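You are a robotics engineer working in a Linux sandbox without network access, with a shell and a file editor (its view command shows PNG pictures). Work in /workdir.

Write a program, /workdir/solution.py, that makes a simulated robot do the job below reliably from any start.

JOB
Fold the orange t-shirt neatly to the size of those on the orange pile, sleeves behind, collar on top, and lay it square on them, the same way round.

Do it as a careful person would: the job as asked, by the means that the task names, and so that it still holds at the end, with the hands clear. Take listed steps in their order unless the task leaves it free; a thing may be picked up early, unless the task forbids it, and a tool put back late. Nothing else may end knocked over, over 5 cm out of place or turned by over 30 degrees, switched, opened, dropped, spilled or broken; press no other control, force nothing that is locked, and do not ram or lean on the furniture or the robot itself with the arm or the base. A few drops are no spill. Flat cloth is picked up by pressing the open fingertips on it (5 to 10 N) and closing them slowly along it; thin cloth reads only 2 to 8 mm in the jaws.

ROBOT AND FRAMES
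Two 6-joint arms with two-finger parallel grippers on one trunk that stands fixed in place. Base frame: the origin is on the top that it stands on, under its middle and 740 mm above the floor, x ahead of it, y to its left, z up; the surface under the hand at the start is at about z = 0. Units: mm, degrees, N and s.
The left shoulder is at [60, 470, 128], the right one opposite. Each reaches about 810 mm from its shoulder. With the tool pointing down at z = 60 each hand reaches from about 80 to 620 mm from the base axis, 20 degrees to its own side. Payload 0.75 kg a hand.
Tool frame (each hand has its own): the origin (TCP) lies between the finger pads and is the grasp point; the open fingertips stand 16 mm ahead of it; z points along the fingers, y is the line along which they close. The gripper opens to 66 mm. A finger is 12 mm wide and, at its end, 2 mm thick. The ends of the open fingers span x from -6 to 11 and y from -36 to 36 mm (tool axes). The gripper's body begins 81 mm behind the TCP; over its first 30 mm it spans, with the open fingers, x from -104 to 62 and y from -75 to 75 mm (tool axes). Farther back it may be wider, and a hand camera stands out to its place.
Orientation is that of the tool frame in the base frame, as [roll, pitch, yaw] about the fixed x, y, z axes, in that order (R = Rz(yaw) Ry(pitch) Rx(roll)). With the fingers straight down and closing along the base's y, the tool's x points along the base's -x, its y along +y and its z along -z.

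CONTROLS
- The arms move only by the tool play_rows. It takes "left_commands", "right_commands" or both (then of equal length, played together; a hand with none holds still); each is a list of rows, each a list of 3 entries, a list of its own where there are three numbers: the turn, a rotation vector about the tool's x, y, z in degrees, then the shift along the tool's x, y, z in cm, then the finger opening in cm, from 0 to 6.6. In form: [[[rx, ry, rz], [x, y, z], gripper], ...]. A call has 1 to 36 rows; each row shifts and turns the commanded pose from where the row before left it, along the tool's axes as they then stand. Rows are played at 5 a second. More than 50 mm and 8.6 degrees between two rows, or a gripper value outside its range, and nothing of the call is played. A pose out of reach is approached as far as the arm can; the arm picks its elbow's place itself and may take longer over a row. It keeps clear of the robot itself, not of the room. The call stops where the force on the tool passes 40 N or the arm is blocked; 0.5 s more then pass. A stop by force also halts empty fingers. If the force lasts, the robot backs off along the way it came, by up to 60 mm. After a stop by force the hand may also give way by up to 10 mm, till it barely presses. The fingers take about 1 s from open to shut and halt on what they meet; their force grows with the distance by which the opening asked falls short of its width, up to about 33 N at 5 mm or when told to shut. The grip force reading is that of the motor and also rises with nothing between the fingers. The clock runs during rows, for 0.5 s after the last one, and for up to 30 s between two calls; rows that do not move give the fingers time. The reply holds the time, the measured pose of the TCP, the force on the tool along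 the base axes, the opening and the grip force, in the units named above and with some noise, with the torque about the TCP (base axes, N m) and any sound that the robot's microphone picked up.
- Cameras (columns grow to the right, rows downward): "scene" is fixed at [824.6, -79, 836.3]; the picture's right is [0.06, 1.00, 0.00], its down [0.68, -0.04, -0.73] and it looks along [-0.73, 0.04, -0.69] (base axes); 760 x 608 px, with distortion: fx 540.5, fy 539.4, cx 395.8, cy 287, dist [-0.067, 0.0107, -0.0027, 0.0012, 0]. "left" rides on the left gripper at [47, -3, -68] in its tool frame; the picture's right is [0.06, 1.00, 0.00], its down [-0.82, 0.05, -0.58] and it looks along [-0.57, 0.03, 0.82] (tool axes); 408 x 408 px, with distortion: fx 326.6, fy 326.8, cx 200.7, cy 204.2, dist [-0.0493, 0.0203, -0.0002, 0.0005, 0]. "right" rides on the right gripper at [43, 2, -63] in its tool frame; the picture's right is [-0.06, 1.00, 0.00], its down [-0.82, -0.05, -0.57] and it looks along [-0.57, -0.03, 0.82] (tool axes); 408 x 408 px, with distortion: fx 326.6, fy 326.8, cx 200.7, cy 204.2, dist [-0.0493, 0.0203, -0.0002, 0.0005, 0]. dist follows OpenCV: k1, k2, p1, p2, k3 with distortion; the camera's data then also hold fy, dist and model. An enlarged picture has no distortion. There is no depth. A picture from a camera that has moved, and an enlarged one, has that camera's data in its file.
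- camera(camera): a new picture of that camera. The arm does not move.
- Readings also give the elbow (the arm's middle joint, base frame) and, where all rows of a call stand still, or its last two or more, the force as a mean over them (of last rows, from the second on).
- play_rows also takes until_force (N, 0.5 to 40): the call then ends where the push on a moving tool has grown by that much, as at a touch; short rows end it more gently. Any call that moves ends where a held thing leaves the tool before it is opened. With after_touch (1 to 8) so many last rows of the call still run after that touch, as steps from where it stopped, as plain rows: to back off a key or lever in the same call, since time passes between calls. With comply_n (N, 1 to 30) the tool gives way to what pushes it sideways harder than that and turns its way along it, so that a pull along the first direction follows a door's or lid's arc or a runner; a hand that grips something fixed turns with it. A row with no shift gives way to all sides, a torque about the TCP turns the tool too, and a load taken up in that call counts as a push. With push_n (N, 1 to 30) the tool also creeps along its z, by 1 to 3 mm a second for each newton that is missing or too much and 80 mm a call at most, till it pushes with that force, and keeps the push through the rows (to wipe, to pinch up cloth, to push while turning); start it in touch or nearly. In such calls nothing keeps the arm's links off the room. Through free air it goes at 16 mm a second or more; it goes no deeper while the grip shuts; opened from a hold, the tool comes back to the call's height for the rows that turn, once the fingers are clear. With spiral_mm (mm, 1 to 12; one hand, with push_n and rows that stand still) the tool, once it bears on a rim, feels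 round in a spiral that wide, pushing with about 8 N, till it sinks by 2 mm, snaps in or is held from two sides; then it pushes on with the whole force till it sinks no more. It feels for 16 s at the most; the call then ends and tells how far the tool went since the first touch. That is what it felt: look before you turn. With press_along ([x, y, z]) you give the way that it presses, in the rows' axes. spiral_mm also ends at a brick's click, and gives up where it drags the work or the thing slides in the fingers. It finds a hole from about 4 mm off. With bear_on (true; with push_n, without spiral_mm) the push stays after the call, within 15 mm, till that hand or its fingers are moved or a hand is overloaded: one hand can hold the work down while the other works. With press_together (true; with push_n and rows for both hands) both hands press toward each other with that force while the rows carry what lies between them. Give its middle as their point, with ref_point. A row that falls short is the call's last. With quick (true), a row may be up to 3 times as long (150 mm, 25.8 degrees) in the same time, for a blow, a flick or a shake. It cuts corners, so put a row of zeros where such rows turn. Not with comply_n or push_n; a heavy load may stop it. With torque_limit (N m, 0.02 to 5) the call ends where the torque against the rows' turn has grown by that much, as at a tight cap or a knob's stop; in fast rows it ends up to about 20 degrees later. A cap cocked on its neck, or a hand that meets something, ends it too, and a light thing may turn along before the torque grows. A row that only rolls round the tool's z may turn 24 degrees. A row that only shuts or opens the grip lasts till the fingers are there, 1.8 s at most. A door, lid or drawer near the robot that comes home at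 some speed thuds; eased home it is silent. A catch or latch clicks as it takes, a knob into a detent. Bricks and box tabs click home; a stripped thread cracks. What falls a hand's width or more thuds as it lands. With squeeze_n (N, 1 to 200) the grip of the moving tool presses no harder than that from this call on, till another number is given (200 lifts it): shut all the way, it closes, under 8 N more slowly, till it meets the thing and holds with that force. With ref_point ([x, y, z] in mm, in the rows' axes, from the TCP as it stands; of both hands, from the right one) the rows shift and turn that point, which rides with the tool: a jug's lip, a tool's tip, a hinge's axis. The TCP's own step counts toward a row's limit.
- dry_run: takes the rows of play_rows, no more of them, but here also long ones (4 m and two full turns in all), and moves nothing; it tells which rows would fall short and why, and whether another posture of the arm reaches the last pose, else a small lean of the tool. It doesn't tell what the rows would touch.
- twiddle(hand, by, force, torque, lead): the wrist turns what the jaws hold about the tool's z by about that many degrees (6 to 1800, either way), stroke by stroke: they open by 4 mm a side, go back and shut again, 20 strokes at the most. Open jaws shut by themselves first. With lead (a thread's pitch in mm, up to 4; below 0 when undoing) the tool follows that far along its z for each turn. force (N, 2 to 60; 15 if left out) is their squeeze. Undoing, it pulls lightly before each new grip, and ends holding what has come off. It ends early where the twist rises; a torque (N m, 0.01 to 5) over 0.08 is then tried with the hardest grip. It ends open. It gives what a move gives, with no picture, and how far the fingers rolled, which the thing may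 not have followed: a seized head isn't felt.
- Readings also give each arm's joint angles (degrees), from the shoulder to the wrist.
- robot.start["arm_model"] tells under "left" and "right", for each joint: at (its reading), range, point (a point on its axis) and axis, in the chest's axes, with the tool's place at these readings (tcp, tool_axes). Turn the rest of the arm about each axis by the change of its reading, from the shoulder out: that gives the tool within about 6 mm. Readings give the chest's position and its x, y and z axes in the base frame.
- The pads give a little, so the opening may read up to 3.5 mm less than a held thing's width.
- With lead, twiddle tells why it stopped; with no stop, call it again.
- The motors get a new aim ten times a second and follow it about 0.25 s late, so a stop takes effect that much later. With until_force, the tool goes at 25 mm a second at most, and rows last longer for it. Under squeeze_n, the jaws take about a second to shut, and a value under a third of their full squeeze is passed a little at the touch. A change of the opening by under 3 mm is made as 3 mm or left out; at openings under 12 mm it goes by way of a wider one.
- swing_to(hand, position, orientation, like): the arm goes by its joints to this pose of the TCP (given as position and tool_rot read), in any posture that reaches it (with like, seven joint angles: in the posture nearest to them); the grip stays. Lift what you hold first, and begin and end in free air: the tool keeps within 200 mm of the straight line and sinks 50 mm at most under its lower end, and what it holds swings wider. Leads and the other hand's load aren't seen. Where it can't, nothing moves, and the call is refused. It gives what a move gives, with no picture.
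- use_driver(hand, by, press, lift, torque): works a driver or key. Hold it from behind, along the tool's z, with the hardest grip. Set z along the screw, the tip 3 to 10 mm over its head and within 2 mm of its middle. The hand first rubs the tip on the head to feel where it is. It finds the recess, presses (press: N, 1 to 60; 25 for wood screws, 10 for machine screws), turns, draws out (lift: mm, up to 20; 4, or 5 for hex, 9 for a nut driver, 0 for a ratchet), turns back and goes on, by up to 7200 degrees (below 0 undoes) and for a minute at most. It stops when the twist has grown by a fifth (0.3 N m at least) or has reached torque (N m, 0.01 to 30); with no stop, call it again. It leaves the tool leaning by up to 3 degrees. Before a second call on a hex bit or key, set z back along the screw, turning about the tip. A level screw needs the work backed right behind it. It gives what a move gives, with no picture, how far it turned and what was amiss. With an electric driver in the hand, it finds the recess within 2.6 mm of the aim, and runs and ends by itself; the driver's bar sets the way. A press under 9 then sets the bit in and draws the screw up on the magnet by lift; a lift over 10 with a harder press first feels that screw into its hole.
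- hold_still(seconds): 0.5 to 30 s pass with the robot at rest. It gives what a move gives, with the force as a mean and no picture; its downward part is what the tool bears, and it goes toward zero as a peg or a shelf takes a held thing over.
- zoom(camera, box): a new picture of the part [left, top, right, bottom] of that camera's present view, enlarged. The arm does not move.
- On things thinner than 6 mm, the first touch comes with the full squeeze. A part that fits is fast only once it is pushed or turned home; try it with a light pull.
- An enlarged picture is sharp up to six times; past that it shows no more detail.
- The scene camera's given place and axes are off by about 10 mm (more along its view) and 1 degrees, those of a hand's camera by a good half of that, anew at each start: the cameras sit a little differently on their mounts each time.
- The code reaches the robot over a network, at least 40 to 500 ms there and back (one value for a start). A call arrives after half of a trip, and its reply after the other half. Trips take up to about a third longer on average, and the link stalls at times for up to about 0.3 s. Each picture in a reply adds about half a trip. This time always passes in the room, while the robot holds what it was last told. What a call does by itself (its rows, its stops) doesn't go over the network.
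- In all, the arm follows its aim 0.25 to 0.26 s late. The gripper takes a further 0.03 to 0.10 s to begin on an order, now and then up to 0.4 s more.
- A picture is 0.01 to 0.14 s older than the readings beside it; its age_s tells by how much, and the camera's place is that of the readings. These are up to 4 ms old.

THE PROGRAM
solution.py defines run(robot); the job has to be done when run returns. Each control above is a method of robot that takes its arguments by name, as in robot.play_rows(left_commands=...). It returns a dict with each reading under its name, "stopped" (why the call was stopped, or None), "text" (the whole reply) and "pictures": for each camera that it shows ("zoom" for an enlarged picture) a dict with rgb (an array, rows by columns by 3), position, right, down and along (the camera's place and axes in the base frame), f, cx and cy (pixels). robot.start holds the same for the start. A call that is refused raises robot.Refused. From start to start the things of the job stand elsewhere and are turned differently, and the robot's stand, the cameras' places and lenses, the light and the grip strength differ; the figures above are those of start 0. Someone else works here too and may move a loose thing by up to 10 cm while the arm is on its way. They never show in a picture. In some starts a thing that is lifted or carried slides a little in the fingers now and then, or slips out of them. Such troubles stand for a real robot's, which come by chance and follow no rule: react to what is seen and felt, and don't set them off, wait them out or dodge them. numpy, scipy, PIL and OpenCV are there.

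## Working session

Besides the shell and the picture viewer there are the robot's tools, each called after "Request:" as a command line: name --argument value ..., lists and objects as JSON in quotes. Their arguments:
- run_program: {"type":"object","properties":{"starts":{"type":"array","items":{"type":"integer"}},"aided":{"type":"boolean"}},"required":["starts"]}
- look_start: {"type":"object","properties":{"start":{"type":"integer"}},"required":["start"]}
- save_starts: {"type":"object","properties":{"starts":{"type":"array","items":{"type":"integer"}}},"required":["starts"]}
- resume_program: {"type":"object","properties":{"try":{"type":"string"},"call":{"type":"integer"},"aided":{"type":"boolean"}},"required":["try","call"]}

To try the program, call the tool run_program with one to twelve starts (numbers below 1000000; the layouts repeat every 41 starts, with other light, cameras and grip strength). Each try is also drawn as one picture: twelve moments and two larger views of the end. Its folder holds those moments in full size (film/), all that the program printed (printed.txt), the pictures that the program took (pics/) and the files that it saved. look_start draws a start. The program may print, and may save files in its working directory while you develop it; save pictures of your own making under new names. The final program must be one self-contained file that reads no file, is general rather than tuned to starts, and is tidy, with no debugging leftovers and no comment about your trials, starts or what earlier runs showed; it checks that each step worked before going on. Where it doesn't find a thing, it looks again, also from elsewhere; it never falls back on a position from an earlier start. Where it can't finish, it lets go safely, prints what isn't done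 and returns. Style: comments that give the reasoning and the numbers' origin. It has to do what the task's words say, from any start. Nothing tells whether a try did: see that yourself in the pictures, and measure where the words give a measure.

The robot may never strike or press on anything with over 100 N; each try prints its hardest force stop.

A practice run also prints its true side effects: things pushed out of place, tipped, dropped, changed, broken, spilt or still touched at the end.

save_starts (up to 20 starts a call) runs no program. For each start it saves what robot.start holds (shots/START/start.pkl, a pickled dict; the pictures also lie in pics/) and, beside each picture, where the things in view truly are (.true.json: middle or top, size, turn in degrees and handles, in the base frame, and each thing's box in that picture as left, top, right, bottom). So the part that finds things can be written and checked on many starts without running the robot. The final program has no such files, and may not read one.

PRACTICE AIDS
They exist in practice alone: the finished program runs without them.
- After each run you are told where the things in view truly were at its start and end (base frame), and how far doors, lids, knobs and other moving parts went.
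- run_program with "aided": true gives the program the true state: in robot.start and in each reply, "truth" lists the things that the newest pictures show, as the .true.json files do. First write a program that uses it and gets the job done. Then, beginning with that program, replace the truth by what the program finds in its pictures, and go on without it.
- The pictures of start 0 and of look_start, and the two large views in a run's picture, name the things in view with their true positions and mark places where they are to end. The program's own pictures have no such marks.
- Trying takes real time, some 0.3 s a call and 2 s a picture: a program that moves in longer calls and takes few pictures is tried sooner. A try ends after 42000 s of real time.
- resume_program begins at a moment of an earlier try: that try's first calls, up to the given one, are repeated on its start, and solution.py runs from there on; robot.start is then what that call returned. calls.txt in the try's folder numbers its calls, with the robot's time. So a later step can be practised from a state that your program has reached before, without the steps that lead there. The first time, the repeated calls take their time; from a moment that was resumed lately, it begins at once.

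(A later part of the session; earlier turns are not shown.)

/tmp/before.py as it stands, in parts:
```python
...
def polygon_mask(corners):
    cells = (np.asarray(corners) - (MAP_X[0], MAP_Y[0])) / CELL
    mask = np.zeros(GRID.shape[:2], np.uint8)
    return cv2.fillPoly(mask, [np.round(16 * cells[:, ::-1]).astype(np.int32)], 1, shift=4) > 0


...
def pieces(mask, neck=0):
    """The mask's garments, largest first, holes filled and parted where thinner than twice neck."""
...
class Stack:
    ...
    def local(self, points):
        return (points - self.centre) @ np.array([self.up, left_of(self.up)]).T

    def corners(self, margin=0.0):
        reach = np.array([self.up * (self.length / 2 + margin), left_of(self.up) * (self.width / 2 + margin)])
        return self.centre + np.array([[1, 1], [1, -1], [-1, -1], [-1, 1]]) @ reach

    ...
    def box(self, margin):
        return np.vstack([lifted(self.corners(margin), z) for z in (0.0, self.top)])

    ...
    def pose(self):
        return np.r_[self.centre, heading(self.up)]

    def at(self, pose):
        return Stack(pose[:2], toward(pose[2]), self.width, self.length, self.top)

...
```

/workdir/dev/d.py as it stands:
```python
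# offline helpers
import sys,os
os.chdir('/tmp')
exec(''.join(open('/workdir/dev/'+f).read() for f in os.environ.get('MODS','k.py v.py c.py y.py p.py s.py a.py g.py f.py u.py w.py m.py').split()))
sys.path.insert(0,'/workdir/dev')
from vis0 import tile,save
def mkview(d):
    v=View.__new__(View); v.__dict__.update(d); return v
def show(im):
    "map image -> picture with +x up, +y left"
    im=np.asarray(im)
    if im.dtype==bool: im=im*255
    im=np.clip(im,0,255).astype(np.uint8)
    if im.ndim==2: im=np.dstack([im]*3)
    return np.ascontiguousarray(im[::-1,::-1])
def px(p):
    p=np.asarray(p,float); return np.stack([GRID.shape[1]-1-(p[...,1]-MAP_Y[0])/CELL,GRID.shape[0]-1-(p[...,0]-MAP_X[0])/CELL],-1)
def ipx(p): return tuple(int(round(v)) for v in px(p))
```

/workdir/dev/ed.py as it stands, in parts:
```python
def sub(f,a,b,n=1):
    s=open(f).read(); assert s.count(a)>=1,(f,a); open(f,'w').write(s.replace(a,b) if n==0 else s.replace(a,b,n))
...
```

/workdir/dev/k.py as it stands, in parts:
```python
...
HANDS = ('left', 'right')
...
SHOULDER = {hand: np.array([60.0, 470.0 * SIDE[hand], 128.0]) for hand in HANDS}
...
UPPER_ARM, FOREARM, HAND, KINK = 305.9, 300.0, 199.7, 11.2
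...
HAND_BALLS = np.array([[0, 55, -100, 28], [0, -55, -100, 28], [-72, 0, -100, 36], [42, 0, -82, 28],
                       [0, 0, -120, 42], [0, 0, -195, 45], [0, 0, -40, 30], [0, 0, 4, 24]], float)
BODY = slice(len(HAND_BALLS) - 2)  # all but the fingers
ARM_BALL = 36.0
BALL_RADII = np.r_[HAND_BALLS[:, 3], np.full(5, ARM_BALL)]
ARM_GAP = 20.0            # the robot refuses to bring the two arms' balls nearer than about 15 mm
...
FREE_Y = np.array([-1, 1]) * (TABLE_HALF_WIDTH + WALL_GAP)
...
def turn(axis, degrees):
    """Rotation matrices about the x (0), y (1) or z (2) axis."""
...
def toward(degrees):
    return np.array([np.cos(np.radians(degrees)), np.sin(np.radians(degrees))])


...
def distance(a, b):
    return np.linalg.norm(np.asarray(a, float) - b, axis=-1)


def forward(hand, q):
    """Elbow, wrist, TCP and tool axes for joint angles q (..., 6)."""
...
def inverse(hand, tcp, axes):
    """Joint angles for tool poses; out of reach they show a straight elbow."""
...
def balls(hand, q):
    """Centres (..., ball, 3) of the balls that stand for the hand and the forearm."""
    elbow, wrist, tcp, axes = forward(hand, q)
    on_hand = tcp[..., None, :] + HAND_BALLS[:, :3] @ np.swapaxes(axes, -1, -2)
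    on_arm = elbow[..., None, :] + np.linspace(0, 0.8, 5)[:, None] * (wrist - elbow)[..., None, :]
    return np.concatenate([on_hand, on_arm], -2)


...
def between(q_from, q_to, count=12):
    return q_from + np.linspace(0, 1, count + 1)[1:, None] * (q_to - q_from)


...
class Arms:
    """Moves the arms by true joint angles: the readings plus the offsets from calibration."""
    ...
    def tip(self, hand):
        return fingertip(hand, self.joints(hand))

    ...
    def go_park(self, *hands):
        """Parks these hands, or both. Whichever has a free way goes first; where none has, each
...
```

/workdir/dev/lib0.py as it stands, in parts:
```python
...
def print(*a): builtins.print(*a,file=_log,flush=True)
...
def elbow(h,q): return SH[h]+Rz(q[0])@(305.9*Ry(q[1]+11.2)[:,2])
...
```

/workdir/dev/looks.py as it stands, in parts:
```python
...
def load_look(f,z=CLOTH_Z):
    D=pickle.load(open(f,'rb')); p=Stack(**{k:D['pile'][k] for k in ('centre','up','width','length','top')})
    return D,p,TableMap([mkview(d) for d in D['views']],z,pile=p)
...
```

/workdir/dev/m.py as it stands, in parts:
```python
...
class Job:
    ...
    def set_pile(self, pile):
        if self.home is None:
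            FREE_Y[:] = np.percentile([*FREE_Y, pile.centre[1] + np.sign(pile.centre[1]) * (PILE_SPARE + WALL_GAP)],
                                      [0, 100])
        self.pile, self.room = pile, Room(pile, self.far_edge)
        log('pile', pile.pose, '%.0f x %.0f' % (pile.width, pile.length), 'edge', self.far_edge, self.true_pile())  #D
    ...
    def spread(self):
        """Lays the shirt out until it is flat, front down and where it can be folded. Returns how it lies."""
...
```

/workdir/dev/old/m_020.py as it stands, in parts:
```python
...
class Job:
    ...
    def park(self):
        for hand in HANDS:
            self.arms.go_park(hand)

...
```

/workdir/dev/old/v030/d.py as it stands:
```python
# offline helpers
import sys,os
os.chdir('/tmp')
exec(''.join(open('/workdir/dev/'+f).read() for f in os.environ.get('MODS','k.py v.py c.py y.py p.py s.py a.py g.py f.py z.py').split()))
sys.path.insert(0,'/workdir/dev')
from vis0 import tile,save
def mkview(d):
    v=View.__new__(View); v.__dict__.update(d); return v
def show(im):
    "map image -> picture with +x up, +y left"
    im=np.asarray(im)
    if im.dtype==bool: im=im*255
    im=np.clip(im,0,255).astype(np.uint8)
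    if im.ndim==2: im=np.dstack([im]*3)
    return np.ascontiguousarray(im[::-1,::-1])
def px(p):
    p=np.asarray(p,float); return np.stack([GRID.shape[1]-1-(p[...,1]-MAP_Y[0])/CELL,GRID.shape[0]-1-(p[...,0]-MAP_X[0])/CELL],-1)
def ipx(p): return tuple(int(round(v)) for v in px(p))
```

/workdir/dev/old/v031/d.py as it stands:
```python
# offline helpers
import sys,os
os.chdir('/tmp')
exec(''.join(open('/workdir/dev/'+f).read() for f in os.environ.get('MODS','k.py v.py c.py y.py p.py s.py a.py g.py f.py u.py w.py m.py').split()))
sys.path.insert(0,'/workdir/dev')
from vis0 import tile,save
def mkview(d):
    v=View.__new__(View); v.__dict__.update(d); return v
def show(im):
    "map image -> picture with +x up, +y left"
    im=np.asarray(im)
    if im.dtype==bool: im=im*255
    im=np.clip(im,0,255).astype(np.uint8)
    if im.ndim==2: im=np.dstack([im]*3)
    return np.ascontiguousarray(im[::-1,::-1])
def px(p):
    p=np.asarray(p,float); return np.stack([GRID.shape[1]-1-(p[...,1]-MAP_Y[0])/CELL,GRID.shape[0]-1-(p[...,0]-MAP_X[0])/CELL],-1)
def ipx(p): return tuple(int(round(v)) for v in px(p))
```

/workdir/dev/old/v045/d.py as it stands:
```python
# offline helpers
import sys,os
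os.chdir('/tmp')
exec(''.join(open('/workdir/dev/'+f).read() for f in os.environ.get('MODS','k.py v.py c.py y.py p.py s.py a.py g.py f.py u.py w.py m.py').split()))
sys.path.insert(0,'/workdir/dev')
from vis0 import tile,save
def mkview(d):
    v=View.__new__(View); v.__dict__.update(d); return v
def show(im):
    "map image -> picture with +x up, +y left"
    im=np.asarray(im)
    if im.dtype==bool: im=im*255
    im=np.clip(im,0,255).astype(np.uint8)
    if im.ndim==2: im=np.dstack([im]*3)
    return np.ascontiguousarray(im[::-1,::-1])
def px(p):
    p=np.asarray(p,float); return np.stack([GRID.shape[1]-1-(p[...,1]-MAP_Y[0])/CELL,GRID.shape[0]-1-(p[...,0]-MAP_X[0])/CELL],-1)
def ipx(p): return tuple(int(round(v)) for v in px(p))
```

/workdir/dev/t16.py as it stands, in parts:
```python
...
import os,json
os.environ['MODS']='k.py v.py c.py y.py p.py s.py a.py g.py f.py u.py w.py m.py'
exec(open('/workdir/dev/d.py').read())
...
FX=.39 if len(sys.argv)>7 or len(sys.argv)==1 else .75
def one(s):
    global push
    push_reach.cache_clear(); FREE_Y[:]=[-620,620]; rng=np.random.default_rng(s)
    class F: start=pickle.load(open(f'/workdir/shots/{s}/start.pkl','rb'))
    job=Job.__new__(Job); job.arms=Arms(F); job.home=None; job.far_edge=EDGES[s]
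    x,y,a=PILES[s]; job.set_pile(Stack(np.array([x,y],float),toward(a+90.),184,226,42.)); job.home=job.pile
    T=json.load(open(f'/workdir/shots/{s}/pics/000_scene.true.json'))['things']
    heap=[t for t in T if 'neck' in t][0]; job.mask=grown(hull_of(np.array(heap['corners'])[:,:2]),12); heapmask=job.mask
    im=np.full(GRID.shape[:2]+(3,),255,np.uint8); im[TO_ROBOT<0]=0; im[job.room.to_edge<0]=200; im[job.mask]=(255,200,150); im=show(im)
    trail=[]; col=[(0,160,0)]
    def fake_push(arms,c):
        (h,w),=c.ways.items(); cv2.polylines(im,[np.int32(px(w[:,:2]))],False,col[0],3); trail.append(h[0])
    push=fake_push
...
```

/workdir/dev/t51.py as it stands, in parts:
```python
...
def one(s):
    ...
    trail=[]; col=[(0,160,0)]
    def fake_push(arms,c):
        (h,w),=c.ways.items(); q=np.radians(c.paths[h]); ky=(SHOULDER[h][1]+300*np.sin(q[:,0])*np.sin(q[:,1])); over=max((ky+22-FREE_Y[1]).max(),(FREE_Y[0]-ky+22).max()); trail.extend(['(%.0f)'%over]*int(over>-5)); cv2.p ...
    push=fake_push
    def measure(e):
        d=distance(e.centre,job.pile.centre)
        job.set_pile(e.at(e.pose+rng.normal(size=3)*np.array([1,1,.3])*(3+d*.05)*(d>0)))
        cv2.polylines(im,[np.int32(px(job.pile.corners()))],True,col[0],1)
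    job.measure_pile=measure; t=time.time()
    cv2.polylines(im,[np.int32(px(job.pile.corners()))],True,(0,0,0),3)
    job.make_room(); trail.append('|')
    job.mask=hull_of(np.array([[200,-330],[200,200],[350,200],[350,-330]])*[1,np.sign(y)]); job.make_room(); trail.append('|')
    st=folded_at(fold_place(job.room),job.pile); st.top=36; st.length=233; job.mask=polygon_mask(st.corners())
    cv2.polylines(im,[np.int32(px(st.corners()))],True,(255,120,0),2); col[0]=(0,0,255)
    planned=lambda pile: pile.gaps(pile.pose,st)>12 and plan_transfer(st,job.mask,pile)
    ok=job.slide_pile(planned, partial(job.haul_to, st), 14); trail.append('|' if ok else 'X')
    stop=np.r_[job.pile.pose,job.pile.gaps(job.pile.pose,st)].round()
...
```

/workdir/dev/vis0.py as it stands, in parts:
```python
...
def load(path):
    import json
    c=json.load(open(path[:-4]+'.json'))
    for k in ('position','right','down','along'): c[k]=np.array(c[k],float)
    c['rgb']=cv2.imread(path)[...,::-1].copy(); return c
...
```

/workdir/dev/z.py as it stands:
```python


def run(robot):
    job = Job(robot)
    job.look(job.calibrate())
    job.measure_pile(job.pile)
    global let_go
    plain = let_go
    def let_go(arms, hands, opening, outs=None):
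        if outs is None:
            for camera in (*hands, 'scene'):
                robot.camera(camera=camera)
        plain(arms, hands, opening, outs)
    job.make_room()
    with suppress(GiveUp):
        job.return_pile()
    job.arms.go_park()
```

```bash
cd /workdir/dev; sed -i "s|    job.measure_pile=measure; t=time.time()|    job.measure_pile=measure; t=time.time(); job.see_stack=lambda e,s=None:(e,None,polygon_mask(e.corners()))|" t51.py t16.py
time timeout 570 python t51.py > /tmp/old_push.txt; sort -n /tmp/old_push.txt
```

```text
0 rrrr||r(23)r|rrlrr [ 350. -256. -180.   71.] 165 MB 11s
1 ||ll|l [335. 253. 176.  71.] 167 MB 6s
2 l||lll|ll [341. 233. 174.  52.] 186 MB 10s
3 l||ll|ll [344. 223. 167.  43.] 183 MB 10s
4 lll||l|l [375. 241. 165.  69.] 199 MB 10s
5 ll||l|l [354. 219. 173.  39.] 199 MB 9s
6 rrrr||r|rrrr [ 411. -210. -153.   56.] 211 MB 11s
7 rlrr||r|rrll [ 363. -235. -169.   57.] 217 MB 11s
8 ||ll|ll [345. 200. 175.  19.] 232 MB 5s
9 ||l|l [389. 221. 153.  58.] 234 MB 6s
10 ||l|l [352. 221. 165.  44.] 240 MB 6s
11 ||ll|ll [ 337.  269. -179.   83.] 242 MB 7s
12 rrr||r|rrrr [ 406. -226. -158.   66.] 258 MB 11s
13 ||l|l [407. 182. 165.  20.] 256 MB 6s
14 ll||l|llll [345. 230. 180.  46.] 258 MB 8s
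15 ||l|l [340. 212. 170.  32.] 268 MB 6s
16 l||l|l [378. 238. 164.  67.] 284 MB 10s
17 ll||l|ll [366. 219. 160.  45.] 258 MB 10s
18 ||l|l [ 334.  208. -180.   24.] 284 MB 6s
19 rrrr||r|rrlr [ 407. -243. -144.   84.] 258 MB 13s
20 ||ll|ll [344. 225. 176.  44.] 284 MB 7s
21 ||l|ll [359. 242. 165.  65.] 284 MB 7s
22 ll(19)ll||l|lrr [365. 245. 179.  63.] 258 MB 8s
23 (22)ll||l|ll [355. 233. 179.  51.] 284 MB 11s
24 ||X [  33.  215. -151.   39.] 258 MB 5s
25 rrr||r|rrrr [ 442. -215. -153.   75.] 266 MB 14s
26 rlr||r|rrrr [ 414. -224. -156.   69.] 284 MB 12s
27 rr(25)rr||r|rrlr [ 354. -236. -159.   57.] 280 MB 12s
28 ||ll|l [ 335.  221. -179.   36.] 284 MB 7s
29 ||l|l [377. 237. 161.  66.] 285 MB 7s
30 ll||l|lll [330. 238. 178.  55.] 293 MB 8s
31 ||l|l [358. 230. 168.  53.] 300 MB 7s
32 l||ll|ll [368. 226. 164.  52.] 307 MB 11s
33 rr(23)r||r|rrlr [ 385. -234. -163.   64.] 318 MB 13s
34 rrrr||r|rrr [ 401. -234. -160.   70.] 312 MB 15s
35 (29)rlr||r|rrr [ 386. -226. -166.   55.] 322 MB 14s
36 ||l|l [385. 218. 159.  52.] 312 MB 7s
37 l||l|l [ 341.  237. -179.   52.] 322 MB 12s
38 r||rr|rrr [ 424. -278. -131.  113.] 312 MB 13s
39 rrrr||r|rrl [ 370. -237. -154.   63.] 322 MB 12s
real	3m12.577s
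user	6m12.452s
sys	0m2.372s
```

```bash
cd /workdir/dev; cat > e50.py <<'E'
from ed import *
sub('k.py','''ARM_BALL = 36.0
BALL_RADII = np.r_[HAND_BALLS[:, 3], np.full(5, ARM_BALL)]''','''ARM_BALL, KINK_BALL = 36.0, 28.0
BALL_RADII = np.r_[HAND_BALLS[:, 3], np.full(5, ARM_BALL), KINK_BALL]''')
sub('k.py','''    """Centres (..., ball, 3) of the balls that stand for the hand and the forearm."""''','''    """Centres (..., ball, 3) of the balls that stand for the hand, the forearm and the kink behind the elbow."""''')
sub('k.py','''    return np.concatenate([on_hand, on_arm], -2)''','''    kink = SHOULDER[hand] + UPPER_ARM * toward(KINK)[0] * (turn(2, q[..., :1]) @ turn(1, q[..., 1:2]))[..., 2]
    return np.concatenate([on_hand, on_arm, kink], -2)''')
E
PYTHONPATH=. python e50.py; grep -n "balls(\|BALL_RADII" v.py c.py y.py p.py s.py a.py g.py f.py u.py w.py m.py
time timeout 570 python t51.py > /tmp/new_push.txt; diff <(sort -n /tmp/old_push.txt | sed 's/[0-9]* MB.*//') <(sort -n /tmp/new_push.txt| sed 's/[0-9]* MB.*//')
```

```text
v.py:137:                parts += zip(balls(hand, self.joints[hand]), BALL_RADII + 8)
a.py:40:    centres = balls(hand, path[postures])[..., parts, :]
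a.py:43:    return (distance(np.maximum(beyond, 0), 0) < BALL_RADII[parts] + TOUCH_GAP).any()
1c1
< 0 rrrr||r(23)r|rrlrr [ 350. -256. -180.   71.] 
---
> 0 rrrr||rr|rrlrr [ 350. -256. -180.   71.] 
23,24c23,24
< 22 ll(19)ll||l|lrr [365. 245. 179.  63.] 
< 23 (22)ll||l|ll [355. 233. 179.  51.] 
---
> 22 llll||l|lrr [365. 245. 179.  63.] 
> 23 ll||l|ll [355. 233. 179.  51.] 
28c28
< 27 rr(25)rr||r|rrlr [ 354. -236. -159.   57.] 
---
> 27 rrrr||r|rrlr [ 354. -236. -159.   57.] 
34c34
< 33 rr(23)r||r|rrlr [ 385. -234. -163.   64.] 
---
> 33 rrr||r|rrlr [ 385. -234. -163.   64.] 
36c36
< 35 (29)rlr||r|rrr [ 386. -226. -166.   55.] 
---
> 35 rlr||r|rrr [ 386. -226. -166.   55.] 
real	3m38.144s
user	7m1.345s
sys	0m2.832s
```

```bash
cd /workdir/dev; cat d.py; cat looks.py | head -20
```

```text
# offline helpers
import sys,os
os.chdir('/tmp')
exec(''.join(open('/workdir/dev/'+f).read() for f in os.environ.get('MODS','k.py v.py c.py y.py p.py s.py a.py g.py f.py u.py w.py m.py').split()))
sys.path.insert(0,'/workdir/dev')
from vis0 import tile,save
def mkview(d):
    v=View.__new__(View); v.__dict__.update(d); return v
def show(im):
    "map image -> picture with +x up, +y left"
    im=np.asarray(im)
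    if im.dtype==bool: im=im*255
    im=np.clip(im,0,255).astype(np.uint8)
    if im.ndim==2: im=np.dstack([im]*3)
    return np.ascontiguousarray(im[::-1,::-1])
def px(p):
    p=np.asarray(p,float); return np.stack([GRID.shape[1]-1-(p[...,1]-MAP_Y[0])/CELL,GRID.shape[0]-1-(p[...,0]-MAP_X[0])/CELL],-1)
def ipx(p): return tuple(int(round(v)) for v in px(p))
exec(open('/workdir/dev/d.py').read())
import glob
def load_look(f,z=CLOTH_Z):
    D=pickle.load(open(f,'rb')); p=Stack(**{k:D['pile'][k] for k in ('centre','up','width','length','top')})
    return D,p,TableMap([mkview(d) for d in D['views']],z,pile=p)
def crop_look(f,half=150,scale=1.0):
    D,p,T=load_look(f); im=show(T.colour)
    m=pieces(T.orange&~polygon_mask(p.corners(14)))[0]
    for t in D['truth'] or []:
        if 'own_corners' in t:
            for k,c in enumerate(t['own_corners']): cv2.circle(im,ipx(c[:2]),3,(255,0,0) if k<2 else (0,0,255),-1)
            cv2.circle(im,ipx(t['neck'][:2]),3,(0,160,0),-1)
    for g in D.get('marks',[]): cv2.drawMarker(im,ipx(g),(0,0,0),cv2.MARKER_CROSS,8)
    o=outline(m); c=ipx((o.min(0)+o.max(0))/2)
    im=np.pad(im,((300,300),(300,300),(0,0)))[c[1]+300-half:c[1]+300+half,c[0]+300-half:c[0]+300+half].copy()
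    im=cv2.resize(im,None,fx=scale,fy=scale,interpolation=cv2.INTER_AREA if scale<1 else cv2.INTER_CUBIC)
    cv2.putText(im,f.split('_start')[1].replace('/look',':')[:-4]+' %.0f'%(area(m)/1000),(3,14),0,.5,(255,0,0),1)
    return im
if __name__=='__main__':
    run=sys.argv[1]; first=int(sys.argv[2]); n=int(sys.argv[3]); scale=float(sys.argv[4]); ims=[]
```

```bash
cd /workdir/dev; cat > t52.py <<'E'
# spreading decisions on stored looks, with the kink's overreach
exec(open('/workdir/dev/looks.py').read().split("if __name__")[0])
from multiprocessing import Pool
class Stop(Exception): pass
def one(d):
    s=int(d.split('start')[1])%41
    class F: start=pickle.load(open(f'/workdir/shots/{s}/start.pkl','rb'))
    FREE_Y[:]=[-620,620]; job=Job(F); out=[]
    for f in sorted(glob.glob(d+'/look*.pkl')):
        D=pickle.load(open(f,'rb'))
        if D['tag'] not in ('','hang','ends','apex','cuffs','front','across'): continue
        D,p,T=load_look(f); job.far_edge=D['edge']; job.home=p; FREE_Y[:]=D['free']; job.set_pile(p)
        job.table,job.mask=T,pieces(T.orange&~polygon_mask(p.corners(14)))[0]; job.tag=''
        job.make_room=lambda:0
        def co(c,z=0): raise Stop(c)
        job.carry_out=co
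        try: job.spread(); txt='FLAT'
        except GiveUp as e: txt='GIVEUP'
        except Stop as e:
            c=e.args[0]; over=-99; back=999
            for h in c.paths:
                q=np.radians(c.paths[h]); ky=(SHOULDER[h][1]+300*np.sin(q[:,0])*np.sin(q[:,1])); over=max(over,(ky+22-FREE_Y[1]).max(),(FREE_Y[0]-ky+22).max()); back=min(back,(60+300*np.cos(q[:,0])*np.sin(q[:,1])).min())
            txt=f'{job.tag} {c.strain*30:.0f} '+('OVER %.0f'%over)*int(over>-6)+' back %.0f'%back
        out.append(f[-22:]+' '+txt)
    return out
print('\n'.join(sum(Pool(2).map(one,sorted(glob.glob('/workdir/runs/045_start*')),1),[])))
E
time MODS="$(for f in k v c y p s a g f u w m; do echo -n "old/v047a/$f.py "; done)" timeout 280 python t52.py > /tmp/old_sp.txt; time timeout 280 python t52.py > /tmp/new_sp.txt; wc -l /tmp/old_sp.txt; diff /tmp/old_sp.txt /tmp/new_sp.txt; awk '{print $NF}' /tmp/new_sp.txt | sort -n | head -5
```

```text
119 /tmp/old_sp.txt
-37
-21
-21
-18
-18
real	0m49.049s
user	1m23.162s
sys	0m0.842s

real	0m52.383s
user	1m28.714s
sys	0m0.837s
```

```bash
cd /workdir/dev; python - <<'E'
s=open('t16.py').read()
s=s.replace("def one(s):",'''real_push=push
class R:
    Refused=KeyError
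    def __init__(s,cmd):
        s.pose={h:[np.array(cmd[h][0]),np.array(cmd[h][1])] for h in HANDS}; s.t=0; s.start=s.reply(); s.calls=[]
    def reply(s):
        r=dict(stopped=None,clock=s.t,text='chest axes')
        for h in HANDS:
            r[h+'_position']=s.pose[h][0]; r[h+'_tool_rot']=Rotation.from_matrix(s.pose[h][1]).as_euler('xyz',degrees=True); r[h+'_width']=66; r[h+'_force']=[0,0,0]; r[h+'_finger_force']=0
        return r
    def play_rows(s,left_commands=None,right_commands=None,**k):
        for h,rows in (('left',left_commands),('right',right_commands)):
            qs=[inverse(h,*s.pose[h])]
            for t,d,g in rows or []:
                s.pose[h][0]=s.pose[h][0]+s.pose[h][1]@np.array(d)*10; s.pose[h][1]=s.pose[h][1]@Rotation.from_rotvec(t,degrees=True).as_matrix(); qs+=list(between(qs[-1],inverse(h,*s.pose[h]),4))
            if rows: s.calls.append((h,np.array(qs),bool(k)))
        return s.reply()
def clear(h,qs,box):
    _,_,tcp,ax=forward(h,qs)
    pts=tcp[:,None]+np.array([[x,y,z] for x in (-6,11) for y in (-36,36) for z in (16,0,-20)],float)@np.swapaxes(ax,-1,-2)
    def gap(c):
        b=np.concatenate([np.abs(box.local(c[...,:2]))-(box.length/2,box.width/2),c[...,2:]-box.top],-1)
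        return distance(np.maximum(b,0),0)+np.minimum(b.max(-1),0)
    return min(gap(pts).min(),(gap(balls(h,qs))-BALL_RADII)[:,BODY].min())
def one(s):''')
s=s.replace("job.arms=Arms(F);","rob=R({h:forward(h,q)[2:] for h,q in Arms(F).park.items()}); job.arms=Arms(rob);")
s=s.replace("trail.append(h[0])","trail.append(h[0]); rob.calls=[]; real_push(arms,c); z=arms.tip(h)[2]; arms.go_park(); ks=[i for i,k in enumerate(rob.calls) if k[2]]; a=min(clear(h,q,job.pile) for h,q,_ in rob.calls[:ks[0]]); b=min(clear(h,q,job.pile.at(c.leads_to)) for h,q,_ in rob.calls[ks[-1]+3:]); trail.extend(['(in %.0f out %.0f z %.0f)'%(a,b,z)]*int(min(a,b)<8 or z<60))")
s=s.replace("rng=np.random.default_rng(s)","rng=np.random.default_rng(s+int(os.environ.get('SEED',0)))")
s=s.replace("os.environ['MODS']=","os.environ['MODS']=os.environ.get('MODS') or ")
open('t53.py','w').write(s)
E
time SEED=100 timeout 570 python t53.py 0 5 6 7 12 14 19 22 23 25 26 27 30 33 34 35 38 39 1 2 20 | sort -n
```

```text
0 rrrrrr||r|r(in 5 out 14 z 77)r(in 5 out 16 z 78)r(in 5 out 16 z 78)r(in 5 out 16 z 77) [ 412. -243. -162.   82.] 168 MB 13s
1 ||ll|l(in 5 out 13 z 77)l(in 5 out 16 z 77) [359. 214. 173.  35.] 247 MB 8s
2 l||ll|l(in 3 out 16 z 77)l(in 5 out 12 z 79) [362. 228. 164.  52.] 247 MB 11s
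5 ll||l|l(in 5 out 16 z 77) [362. 239. 173.  60.] 168 MB 11s
6 rrr||r|r(in 5 out 16 z 77)r(in 5 out 16 z 77)r(in 6 out 11 z 81)r(in 5 out 16 z 79) [ 401. -237. -154.   76.] 189 MB 14s
7 rlrr||r|r(in 5 out 16 z 77)rlr(in 5 out 11 z 77)r(in 5 out 16 z 77) [ 395. -240. -164.   72.] 189 MB 13s
12 rrrr||r|r(in 5 out 16 z 77)r(in 3 out 11 z 78)r(in 5 out 16 z 78) [ 407. -230. -160.   69.] 200 MB 13s
14 ll||l|l(in 6 out 16 z 78)l(in 5 out 16 z 77)r [351. 241. 166.  62.] 196 MB 10s
19 rr||rr|r(in 5 out 16 z 77)rlr(in 5 out 16 z 77) [ 430. -244. -149.   97.] 215 MB 15s
20 ||ll|l(in 5 out 14 z 78)l(in 6 out 17 z 81) [338. 233. 177.  51.] 248 MB 8s
22 llll||l|l(in 6 out 16 z 78)lr [341. 214. 173.  33.] 214 MB 9s
23 ll||l|l(in 3 out 16 z 77)l(in 6 out 17 z 80) [352. 236. 166.  58.] 229 MB 12s
25 rrr||r|r(in 5 out 16 z 77)r(in 5 out 11 z 78)r(in 6 out 16 z 78) [ 366. -252. -165.   75.] 229 MB 16s
26 rlr||r|r(in 5 out 15 z 77)rr(in 5 out 16 z 78)r [ 423. -231. -165.   70.] 245 MB 14s
27 rrlr||r|r(in 5 out 16 z 77)rlr(in 5 out 16 z 78) [ 382. -215. -158.   47.] 229 MB 14s
30 ll||l|ll(in 3 out 14 z 77)l(in 5 out 16 z 79) [345. 231. 173.  50.] 245 MB 9s
33 rrr||r|r(in 5 out 16 z 77)rll [ 390. -248. -160.   80.] 229 MB 15s
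34 rrr||r|r(in 5 out 16 z 77)r(in 5 out 11 z 78)r(in 5 out 16 z 77) [ 405. -236. -157.   75.] 245 MB 15s
35 rlr||r|r(in 5 out 15 z 77)r(in 6 out 6 z 75)r(in 5 out 16 z 79) [ 396. -217. -161.   53.] 229 MB 13s
38 r||rrrr|r(in 5 out 16 z 77)r(in 5 out 11 z 78)r(in 6 out 16 z 78)r(in 5 out 16 z 78) [ 394. -242. -152.   78.] 245 MB 13s
39 rrrr||r|r(in 5 out 16 z 77)rlr(in 5 out 16 z 77) [ 392. -214. -157.   50.] 248 MB 13s
real	2m10.948s
user	4m16.087s
sys	0m1.543s
```

```bash
cd /workdir/dev; ./build.sh k.py v.py c.py y.py p.py s.py a.py g.py f.py u.py w.py m.py z.py
```

```text
2551 ../solution.py
```

Request:
run_program --starts '[228,145,82,240]' --aided true

```text
start 228: the program ran to its end; ended at 288 s after 159 calls; force stops 0; side effects: none; picture: runs/049_start228/film.png
truly, at the start (base frame, mm): orange t-shirt middle [357.0, -285.0, 28.0], its own corners (two of the hem, then the upper outer ends) [[413.0, -319.0, 2.0], [407.0, -227.0, 2.0], [385.0, -193.0, 1.0], [379.0, -376.0, 1.0]], the middle of its top edge [265.0, -241.0, 2.0], 20% lying open; folded orange t-shirt middle [247.0, 206.0, 31.0], turned 63.0 degrees; folded orange t-shirt middle [254.0, 208.0, 10.0], turned 60.0 degrees
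truly, at the end (base frame, mm): orange t-shirt middle [357.0, -285.0, 28.0], its own corners (two of the hem, then the upper outer ends) [[413.0, -319.0, 2.0], [407.0, -227.0, 2.0], [385.0, -193.0, 1.0], [379.0, -376.0, 1.0]], the middle of its top edge [265.0, -241.0, 2.0], 20% lying open; folded orange t-shirt middle [246.0, 207.0, 31.0], turned 63.0 degrees; folded orange t-shirt middle [242.0, 205.0, 10.0], turned 63.0 degrees

start 145: the program ran to its end; ended at 325 s after 156 calls; force stops 0; side effects: none; picture: runs/049_start145/film.png
truly, at the start (base frame, mm): orange t-shirt middle [193.0, -220.0, 28.0], its own corners (two of the hem, then the upper outer ends) [[243.0, -262.0, 2.0], [253.0, -171.0, 2.0], [237.0, -134.0, 1.0], [199.0, -313.0, 1.0]], the middle of its top edge [111.0, -160.0, 2.0], 20% lying open
truly, at the end (base frame, mm): orange t-shirt middle [193.0, -220.0, 28.0], its own corners (two of the hem, then the upper outer ends) [[243.0, -262.0, 2.0], [253.0, -171.0, 2.0], [237.0, -134.0, 1.0], [199.0, -313.0, 1.0]], the middle of its top edge [111.0, -160.0, 2.0], 20% lying open; folded orange t-shirt middle [269.0, 97.0, 31.0], turned 78.0 degrees; folded orange t-shirt middle [266.0, 107.0, 10.0], turned 78.0 degrees

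start 82: the program ran to its end; ended at 476 s after 202 calls; force stops 0; side effects: none; picture: runs/049_start82/film.png
truly, at the start (base frame, mm): orange t-shirt middle [172.0, 59.0, 28.0], its own corners (two of the hem, then the upper outer ends) [[111.0, 81.0, 2.0], [133.0, -8.0, 2.0], [161.0, -37.0, 1.0], [134.0, 144.0, 1.0]], the middle of its top edge [270.0, 31.0, 2.0], 20% lying open; folded orange t-shirt middle [106.0, -209.0, 31.0], turned -59.0 degrees; folded orange t-shirt middle [108.0, -220.0, 10.0], turned -62.0 degrees
truly, at the end (base frame, mm): orange t-shirt middle [172.0, 59.0, 28.0], its own corners (two of the hem, then the upper outer ends) [[111.0, 81.0, 2.0], [133.0, -8.0, 2.0], [161.0, -37.0, 1.0], [134.0, 144.0, 1.0]], the middle of its top edge [270.0, 31.0, 2.0], 20% lying open; folded orange t-shirt middle [113.0, -221.0, 31.0], turned -65.0 degrees; folded orange t-shirt middle [115.0, -225.0, 10.0], turned -65.0 degrees

start 240: the program ran to its end; ended at 611 s after 272 calls; force stops 0; side effects: none; picture: runs/049_start240/film.png
truly, at the start (base frame, mm): orange t-shirt middle [101.0, 145.0, 28.0], its own corners (two of the hem, then the upper outer ends) [[36.0, 150.0, 2.0], [82.0, 70.0, 2.0], [117.0, 50.0, 1.0], [42.0, 217.0, 1.0]], the middle of its top edge [203.0, 145.0, 2.0], 20% lying open; folded orange t-shirt middle [207.0, -169.0, 31.0], turned -59.0 degrees; folded orange t-shirt middle [210.0, -180.0, 10.0], turned -61.0 degrees
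truly, at the end (base frame, mm): orange t-shirt middle [101.0, 145.0, 28.0], its own corners (two of the hem, then the upper outer ends) [[36.0, 150.0, 2.0], [82.0, 70.0, 2.0], [117.0, 50.0, 1.0], [42.0, 217.0, 1.0]], the middle of its top edge [203.0, 145.0, 2.0], 20% lying open; folded orange t-shirt middle [194.0, -157.0, 31.0], turned -51.0 degrees; folded orange t-shirt middle [196.0, -155.0, 10.0], turned -51.0 degrees
```

```bash
cd /workdir/dev; grep -c "hardest" ../runs/049*/log.txt; grep -h "TROUBLE\|BLOCKED\|END\|HOME" ../runs/049*/log.txt | cut -c1-200; ./strip.sh; awk 'length>125' ../solution.py; grep -n "log(\|dump(\|pickle\|time\.\|\.tag" ../solution.py; mkdir -p old/v047; cp k.py v.py c.py y.py p.py s.py a.py g.py f.py u.py w.py m.py ../solution.py old/v047/; diff old/v046/solution.py ../solution.py
```

```text
../runs/049_start145/log.txt:0
../runs/049_start228/log.txt:0
../runs/049_start240/log.txt:0
../runs/049_start82/log.txt:0
  HOME 0.48 [267.7 102.5 167.6] [272.3  94.  168.9]
  END 177 x 218 sticks 3
  HOME 0.13 [251.7 203.2 152.5] [250.2 202.5 153.6]
  END 176 x 218 sticks 3
  HOME 0.89 [ 201.4 -171.3   32.1] [ 191.5 -156.6   40. ]
  END 179 x 220 sticks 3
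  HOME 0.68 [ 105.2 -209.9   31.6] [ 113.  -221.    26.6]
  END 177 x 220 sticks 3
2477 ../solution.py
unused globals {'run', 'ARMPIT', 'CUFF_LOW'}
attrs never read set() methods never used set()
self attrs never set set()
longest 125 0
[]
45,46c45,46
< ARM_BALL = 36.0
< BALL_RADII = np.r_[HAND_BALLS[:, 3], np.full(5, ARM_BALL)]
---
> ARM_BALL, KINK_BALL = 36.0, 28.0
> BALL_RADII = np.r_[HAND_BALLS[:, 3], np.full(5, ARM_BALL), KINK_BALL]
132c132
<     """Centres (..., ball, 3) of the balls that stand for the hand and the forearm."""
---
>     """Centres (..., ball, 3) of the balls that stand for the hand, the forearm and the kink behind the elbow."""
136c136,137
<     return np.concatenate([on_hand, on_arm], -2)
---
>     kink = SHOULDER[hand] + UPPER_ARM * toward(KINK)[0] * (turn(2, q[..., :1]) @ turn(1, q[..., 1:2]))[..., 2]
>     return np.concatenate([on_hand, on_arm, kink], -2)
249,251c250,252
<     def play(self, steps):
<         """steps: a list of (aims, opening, pace). aims gives some hands joint angles, opening
<         is in mm for these hands (None keeps it) and pace is the longest shift of a row."""
---
>     def play(self, steps, **limits):
>         """steps: a list of (aims, opening, pace). aims gives some hands joint angles, opening is in mm
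>         for these hands (None keeps it) and pace is the longest shift of a row. limits go to play_rows."""
277c278
<                                      {hand: openings[hand][first:] for hand in hands})
---
>                                      {hand: openings[hand][first:] for hand in hands}, limits)
279c280
<     def _play_some(self, poses, openings):
---
>     def _play_some(self, poses, openings, limits):
283c284
<             self.reply = self.robot.play_rows(**rows)
---
>             self.reply = self.robot.play_rows(**rows, **limits)
1207c1208
< def glide(arms, stretches, rises, pace, most=(np.inf, np.inf)):
---
> def glide(arms, stretches, rises, pace, most=(np.inf, np.inf), **limits):
1214c1215
<         arms.play([(postures, None, pace) for postures in aims])
---
>         arms.play([(postures, None, pace) for postures in aims], **limits)
1719c1720,1722
< PUSH_Z = 1.5         # any higher, and the fingertips would slip in between the shirts
---
> PUSH_Z = 1.5         # much higher, and the fingertips would slip in between the shirts
> STIFF_RISE = 2.0     # near its foot the arm is so stiff that a fingertip jams if it grazes the table
> JAMMED = 24.0        # N; the pile and the joints' friction make up to 15
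1863,1864c1866,1868
<     glide(arms, [[carry.postures(number) for number in stretch] for stretch in stretches],
<           {hand: felt[hand] + PUSH_Z}, carry.pace, most=(32, 9))
---
>     skimming = [{hand: shifted(hand, q, [0, 0, STIFF_RISE * (1 - press_z(hand, q) / PRESS_Z)])} for q in path]
>     glide(arms, [[skimming[number] for number in stretch] for stretch in stretches],
>           {hand: felt[hand] + PUSH_Z}, carry.pace, most=(32, 9), until_force=JAMMED)
2381c2385
<         """The folded shirt on the table, if it is neat: of the pile's size, the print in its middle."""
---
>         """The folded shirt on the table, if it is neat: of the pile's size, the print in its middle, the collar smooth."""
2386c2390,2393
<         off_middle = stack.local(print_place(self.table, self.mask)[0])[1]
---
>         chest = print_place(self.table, self.mask)[0]
>         along, off_middle = stack.local(chest)
>         # A smooth neckline dips about 11 mm below the collar's tips; a puckered one, twice that.
>         dip = stack.length / 2 - along - edge_at(self.mask, chest, stack.up)
2388c2395
<         flaw = max(np.abs([*misfit, off_middle]).max() / SIZE_MM, sticking_out(stack, self.mask) / STRAY_MM)
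---
>         flaw = max(np.abs([*misfit, off_middle, dip]).max() / SIZE_MM, sticking_out(stack, self.mask) / STRAY_MM)
```

Request:
run_program --starts '[247,248,249,250,251,252,253,254,255,256,257,258]'

```text
start 247: the program ran to its end; ended at 737 s after 309 calls; force stops 0; side effects: none; picture: runs/050_start247/film.png
truly, at the start (base frame, mm): orange t-shirt middle [427.0, 47.0, 28.0], its own corners (two of the hem, then the upper outer ends) [[492.0, 49.0, 2.0], [438.0, 124.0, 2.0], [401.0, 140.0, 1.0], [494.0, -18.0, 1.0]], the middle of its top edge [325.0, 36.0, 2.0], 21% lying open; folded orange t-shirt middle [314.0, 390.0, 31.0], turned 84.0 degrees; folded orange t-shirt middle [316.0, 404.0, 10.0], turned 81.0 degrees
truly, at the end (base frame, mm): orange t-shirt middle [335.0, 397.0, 57.0], its own corners (two of the hem, then the upper outer ends) [[259.0, 393.0, 49.0], [296.0, 474.0, 60.0], [279.0, 478.0, 64.0], [309.0, 311.0, 48.0]], the middle of its top edge [237.0, 409.0, 43.0], 27% lying open; folded orange t-shirt middle [323.0, 400.0, 31.0], turned 78.0 degrees

start 248: the program ran to its end; ended at 723 s after 362 calls; force stops 0; side effects: none; picture: runs/050_start248/film.png
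truly, at the start (base frame, mm): orange t-shirt middle [366.0, -32.0, 28.0], its own corners (two of the hem, then the upper outer ends) [[424.0, -61.0, 2.0], [413.0, 30.0, 2.0], [388.0, 62.0, 1.0], [393.0, -121.0, 1.0]], the middle of its top edge [272.0, 7.0, 2.0], 20% lying open; folded orange t-shirt middle [310.0, 346.0, 31.0], turned 61.0 degrees; folded orange t-shirt middle [317.0, 348.0, 10.0], turned 59.0 degrees
truly, at the end (base frame, mm): orange t-shirt middle [330.0, 360.0, 56.0], its own corners (two of the hem, then the upper outer ends) [[241.0, 362.0, 50.0], [296.0, 446.0, 55.0], [317.0, 412.0, 60.0], [277.0, 299.0, 58.0]], the middle of its top edge [239.0, 412.0, 43.0], 27% lying open; folded orange t-shirt middle [318.0, 368.0, 31.0], turned 61.0 degrees; folded orange t-shirt middle [315.0, 368.0, 10.0], turned 59.0 degrees

start 249: the program ran to its end; ended at 799 s after 388 calls; force stops 0; side effects: none; picture: runs/050_start249/film.png
truly, at the start (base frame, mm): orange t-shirt middle [371.0, -69.0, 28.0], its own corners (two of the hem, then the upper outer ends) [[427.0, -104.0, 2.0], [424.0, -12.0, 2.0], [403.0, 23.0, 1.0], [390.0, -160.0, 1.0]], the middle of its top edge [282.0, -21.0, 2.0], 21% lying open; folded orange t-shirt middle [304.0, 364.0, 31.0], turned 63.0 degrees; folded orange t-shirt middle [311.0, 366.0, 10.0], turned 61.0 degrees
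truly, at the end (base frame, mm): orange t-shirt middle [326.0, 352.0, 58.0], its own corners (two of the hem, then the upper outer ends) [[261.0, 354.0, 47.0], [282.0, 421.0, 43.0], [300.0, 417.0, 54.0], [290.0, 288.0, 58.0]], the middle of its top edge [225.0, 377.0, 43.0], 25% lying open; folded orange t-shirt middle [308.0, 357.0, 31.0], turned 66.0 degrees; folded orange t-shirt middle [305.0, 358.0, 10.0], turned 65.0 degrees

start 250: the program ran to its end; ended at 902 s after 386 calls; force stops 0; side effects: none; picture: runs/050_start250/film.png
truly, at the start (base frame, mm): orange t-shirt middle [400.0, 46.0, 28.0], its own corners (two of the hem, then the upper outer ends) [[465.0, 37.0, 2.0], [425.0, 120.0, 2.0], [391.0, 142.0, 1.0], [455.0, -29.0, 1.0]], the middle of its top edge [299.0, 53.0, 2.0], 20% lying open; folded orange t-shirt middle [396.0, 337.0, 31.0], turned 90.0 degrees; folded orange t-shirt middle [397.0, 346.0, 10.0], turned 88.0 degrees
truly, at the end (base frame, mm): orange t-shirt middle [421.0, 350.0, 57.0], its own corners (two of the hem, then the upper outer ends) [[360.0, 315.0, 43.0], [359.0, 358.0, 58.0], [402.0, 407.0, 53.0], [399.0, 310.0, 62.0]], the middle of its top edge [314.0, 369.0, 43.0], 27% lying open; folded orange t-shirt middle [406.0, 342.0, 31.0], turned 88.0 degrees; folded orange t-shirt middle [400.0, 347.0, 10.0], turned 86.0 degrees

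start 251: the program ran to its end; ended at 875 s after 403 calls; force stops 0; side effects: none; picture: runs/050_start251/film.png
truly, at the start (base frame, mm): orange t-shirt middle [332.0, -154.0, 28.0], its own corners (two of the hem, then the upper outer ends) [[397.0, -155.0, 2.0], [348.0, -78.0, 2.0], [312.0, -59.0, 1.0], [395.0, -222.0, 1.0]], the middle of its top edge [230.0, -158.0, 2.0], 21% lying open; folded orange t-shirt middle [225.0, 249.0, 31.0], turned 93.0 degrees; folded orange t-shirt middle [224.0, 256.0, 10.0], turned 90.0 degrees
truly, at the end (base frame, mm): orange t-shirt middle [230.0, 263.0, 55.0], its own corners (two of the hem, then the upper outer ends) [[157.0, 219.0, 48.0], [171.0, 277.0, 47.0], [211.0, 326.0, 54.0], [236.0, 184.0, 53.0]], the middle of its top edge [120.0, 271.0, 43.0], 27% lying open; folded orange t-shirt middle [220.0, 263.0, 31.0], turned 87.0 degrees; folded orange t-shirt middle [215.0, 266.0, 10.0], turned 87.0 degrees

start 252: the program ran to its end; ended at 911 s after 454 calls; force stops 0; side effects: none; picture: runs/050_start252/film.png
truly, at the start (base frame, mm): orange t-shirt middle [91.0, 171.0, 28.0], its own corners (two of the hem, then the upper outer ends) [[38.0, 210.0, 2.0], [35.0, 118.0, 2.0], [54.0, 82.0, 1.0], [78.0, 264.0, 1.0]], the middle of its top edge [178.0, 118.0, 2.0], 21% lying open; folded orange t-shirt middle [161.0, -274.0, 31.0], turned -107.0 degrees; folded orange t-shirt middle [157.0, -281.0, 10.0], turned -110.0 degrees
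truly, at the end (base frame, mm): orange t-shirt middle [155.0, -272.0, 56.0], its own corners (two of the hem, then the upper outer ends) [[255.0, -242.0, 43.0], [206.0, -325.0, 50.0], [175.0, -343.0, 64.0], [208.0, -198.0, 46.0]], the middle of its top edge [257.0, -296.0, 43.0], 27% lying open; folded orange t-shirt middle [174.0, -272.0, 31.0], turned -105.0 degrees; folded orange t-shirt middle [178.0, -274.0, 10.0], turned -110.0 degrees

start 253: the program ran to its end; ended at 2266 s after 931 calls; force stops 0; side effects: none; picture: runs/050_start253/film.png
truly, at the start (base frame, mm): orange t-shirt middle [175.0, 191.0, 28.0], its own corners (two of the hem, then the upper outer ends) [[110.0, 195.0, 2.0], [157.0, 116.0, 2.0], [193.0, 96.0, 1.0], [114.0, 262.0, 1.0]], the middle of its top edge [277.0, 193.0, 2.0], 20% lying open; folded orange t-shirt middle [172.0, -184.0, 31.0], turned -78.0 degrees; folded orange t-shirt middle [174.0, -186.0, 10.0], turned -81.0 degrees
truly, at the end (base frame, mm): orange t-shirt middle [143.0, -189.0, 57.0], its own corners (two of the hem, then the upper outer ends) [[211.0, -131.0, 47.0], [215.0, -168.0, 59.0], [177.0, -225.0, 56.0], [150.0, -129.0, 57.0]], the middle of its top edge [244.0, -165.0, 43.0], 26% lying open; folded orange t-shirt middle [157.0, -179.0, 31.0], turned -73.0 degrees; folded orange t-shirt middle [157.0, -163.0, 10.0], turned -74.0 degrees

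start 254: the program ran to its end; ended at 1540 s after 646 calls; force stops 0; side effects: none; picture: runs/050_start254/film.png
truly, at the start (base frame, mm): orange t-shirt middle [238.0, -16.0, 28.0], its own corners (two of the hem, then the upper outer ends) [[301.0, -33.0, 2.0], [272.0, 54.0, 2.0], [241.0, 81.0, 1.0], [283.0, -98.0, 1.0]], the middle of its top edge [138.0, 3.0, 2.0], 20% lying open; folded orange t-shirt middle [309.0, 410.0, 31.0], turned 102.0 degrees; folded orange t-shirt middle [307.0, 412.0, 10.0], turned 99.0 degrees
truly, at the end (base frame, mm): orange t-shirt middle [336.0, 415.0, 56.0], its own corners (two of the hem, then the upper outer ends) [[271.0, 351.0, 45.0], [244.0, 459.0, 58.0], [303.0, 437.0, 56.0], [307.0, 366.0, 61.0]], the middle of its top edge [241.0, 379.0, 43.0], 27% lying open; folded orange t-shirt middle [321.0, 421.0, 31.0], turned 104.0 degrees; folded orange t-shirt middle [314.0, 410.0, 10.0], turned 103.0 degrees

start 255: the program ran to its end; ended at 1132 s after 503 calls; force stops 0; side effects: none; picture: runs/050_start255/film.png
truly, at the start (base frame, mm): orange t-shirt middle [376.0, 86.0, 28.0], its own corners (two of the hem, then the upper outer ends) [[441.0, 78.0, 2.0], [399.0, 160.0, 2.0], [365.0, 182.0, 1.0], [433.0, 12.0, 1.0]], the middle of its top edge [275.0, 90.0, 2.0], 21% lying open; folded orange t-shirt middle [421.0, 399.0, 31.0], turned 97.0 degrees; folded orange t-shirt middle [419.0, 404.0, 10.0], turned 94.0 degrees
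truly, at the end (base frame, mm): orange t-shirt middle [439.0, 410.0, 56.0], its own corners (two of the hem, then the upper outer ends) [[368.0, 363.0, 52.0], [379.0, 427.0, 49.0], [417.0, 486.0, 56.0], [416.0, 363.0, 59.0]], the middle of its top edge [352.0, 414.0, 44.0], 25% lying open; folded orange t-shirt middle [430.0, 402.0, 31.0], turned 97.0 degrees

start 256: the program ran to its end; ended at 727 s after 332 calls; force stops 0; side effects: none; picture: runs/050_start256/film.png
truly, at the start (base frame, mm): orange t-shirt middle [334.0, -87.0, 28.0], its own corners (two of the hem, then the upper outer ends) [[392.0, -117.0, 2.0], [381.0, -26.0, 2.0], [357.0, 7.0, 1.0], [361.0, -176.0, 1.0]], the middle of its top edge [240.0, -47.0, 2.0], 21% lying open; folded orange t-shirt middle [340.0, 402.0, 31.0], turned 116.0 degrees; folded orange t-shirt middle [338.0, 412.0, 10.0], turned 113.0 degrees
truly, at the end (base frame, mm): orange t-shirt middle [354.0, 408.0, 57.0], its own corners (two of the hem, then the upper outer ends) [[285.0, 339.0, 52.0], [258.0, 439.0, 50.0], [317.0, 429.0, 51.0], [369.0, 337.0, 61.0]], the middle of its top edge [274.0, 370.0, 43.0], 25% lying open; folded orange t-shirt middle [343.0, 407.0, 31.0], turned 114.0 degrees; folded orange t-shirt middle [341.0, 408.0, 10.0], turned 109.0 degrees

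start 257: the program ran to its end; ended at 807 s after 346 calls; force stops 0; side effects: none; picture: runs/050_start257/film.png
truly, at the start (base frame, mm): orange t-shirt middle [423.0, -30.0, 28.0], its own corners (two of the hem, then the upper outer ends) [[484.0, -54.0, 2.0], [464.0, 36.0, 2.0], [437.0, 66.0, 1.0], [459.0, -116.0, 1.0]], the middle of its top edge [326.0, 0.0, 2.0], 21% lying open; folded orange t-shirt middle [316.0, 474.0, 31.0], turned 63.0 degrees; folded orange t-shirt middle [323.0, 476.0, 10.0], turned 60.0 degrees
truly, at the end (base frame, mm): orange t-shirt middle [338.0, 468.0, 56.0], its own corners (two of the hem, then the upper outer ends) [[249.0, 472.0, 47.0], [315.0, 553.0, 58.0], [321.0, 519.0, 61.0], [316.0, 390.0, 56.0]], the middle of its top edge [231.0, 497.0, 43.0], 26% lying open; folded orange t-shirt middle [328.0, 466.0, 31.0], turned 73.0 degrees; folded orange t-shirt middle [324.0, 470.0, 10.0], turned 72.0 degrees

start 258: the program ran to its end; ended at 1127 s after 480 calls; force stops 0; side effects: none; picture: runs/050_start258/film.png
truly, at the start (base frame, mm): orange t-shirt middle [110.0, 155.0, 28.0], its own corners (two of the hem, then the upper outer ends) [[46.0, 170.0, 2.0], [79.0, 84.0, 2.0], [110.0, 58.0, 1.0], [62.0, 235.0, 1.0]], the middle of its top edge [210.0, 139.0, 2.0], 21% lying open; folded orange t-shirt middle [191.0, -237.0, 31.0], turned -120.0 degrees; folded orange t-shirt middle [183.0, -239.0, 10.0], turned -123.0 degrees
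truly, at the end (base frame, mm): orange t-shirt middle [177.0, -222.0, 57.0], its own corners (two of the hem, then the upper outer ends) [[278.0, -245.0, 50.0], [186.0, -323.0, 46.0], [179.0, -315.0, 55.0], [235.0, -170.0, 43.0]], the middle of its top edge [255.0, -268.0, 44.0], 27% lying open; folded orange t-shirt middle [184.0, -229.0, 31.0], turned -124.0 degrees; folded orange t-shirt middle [187.0, -230.0, 10.0], turned -128.0 degrees
```

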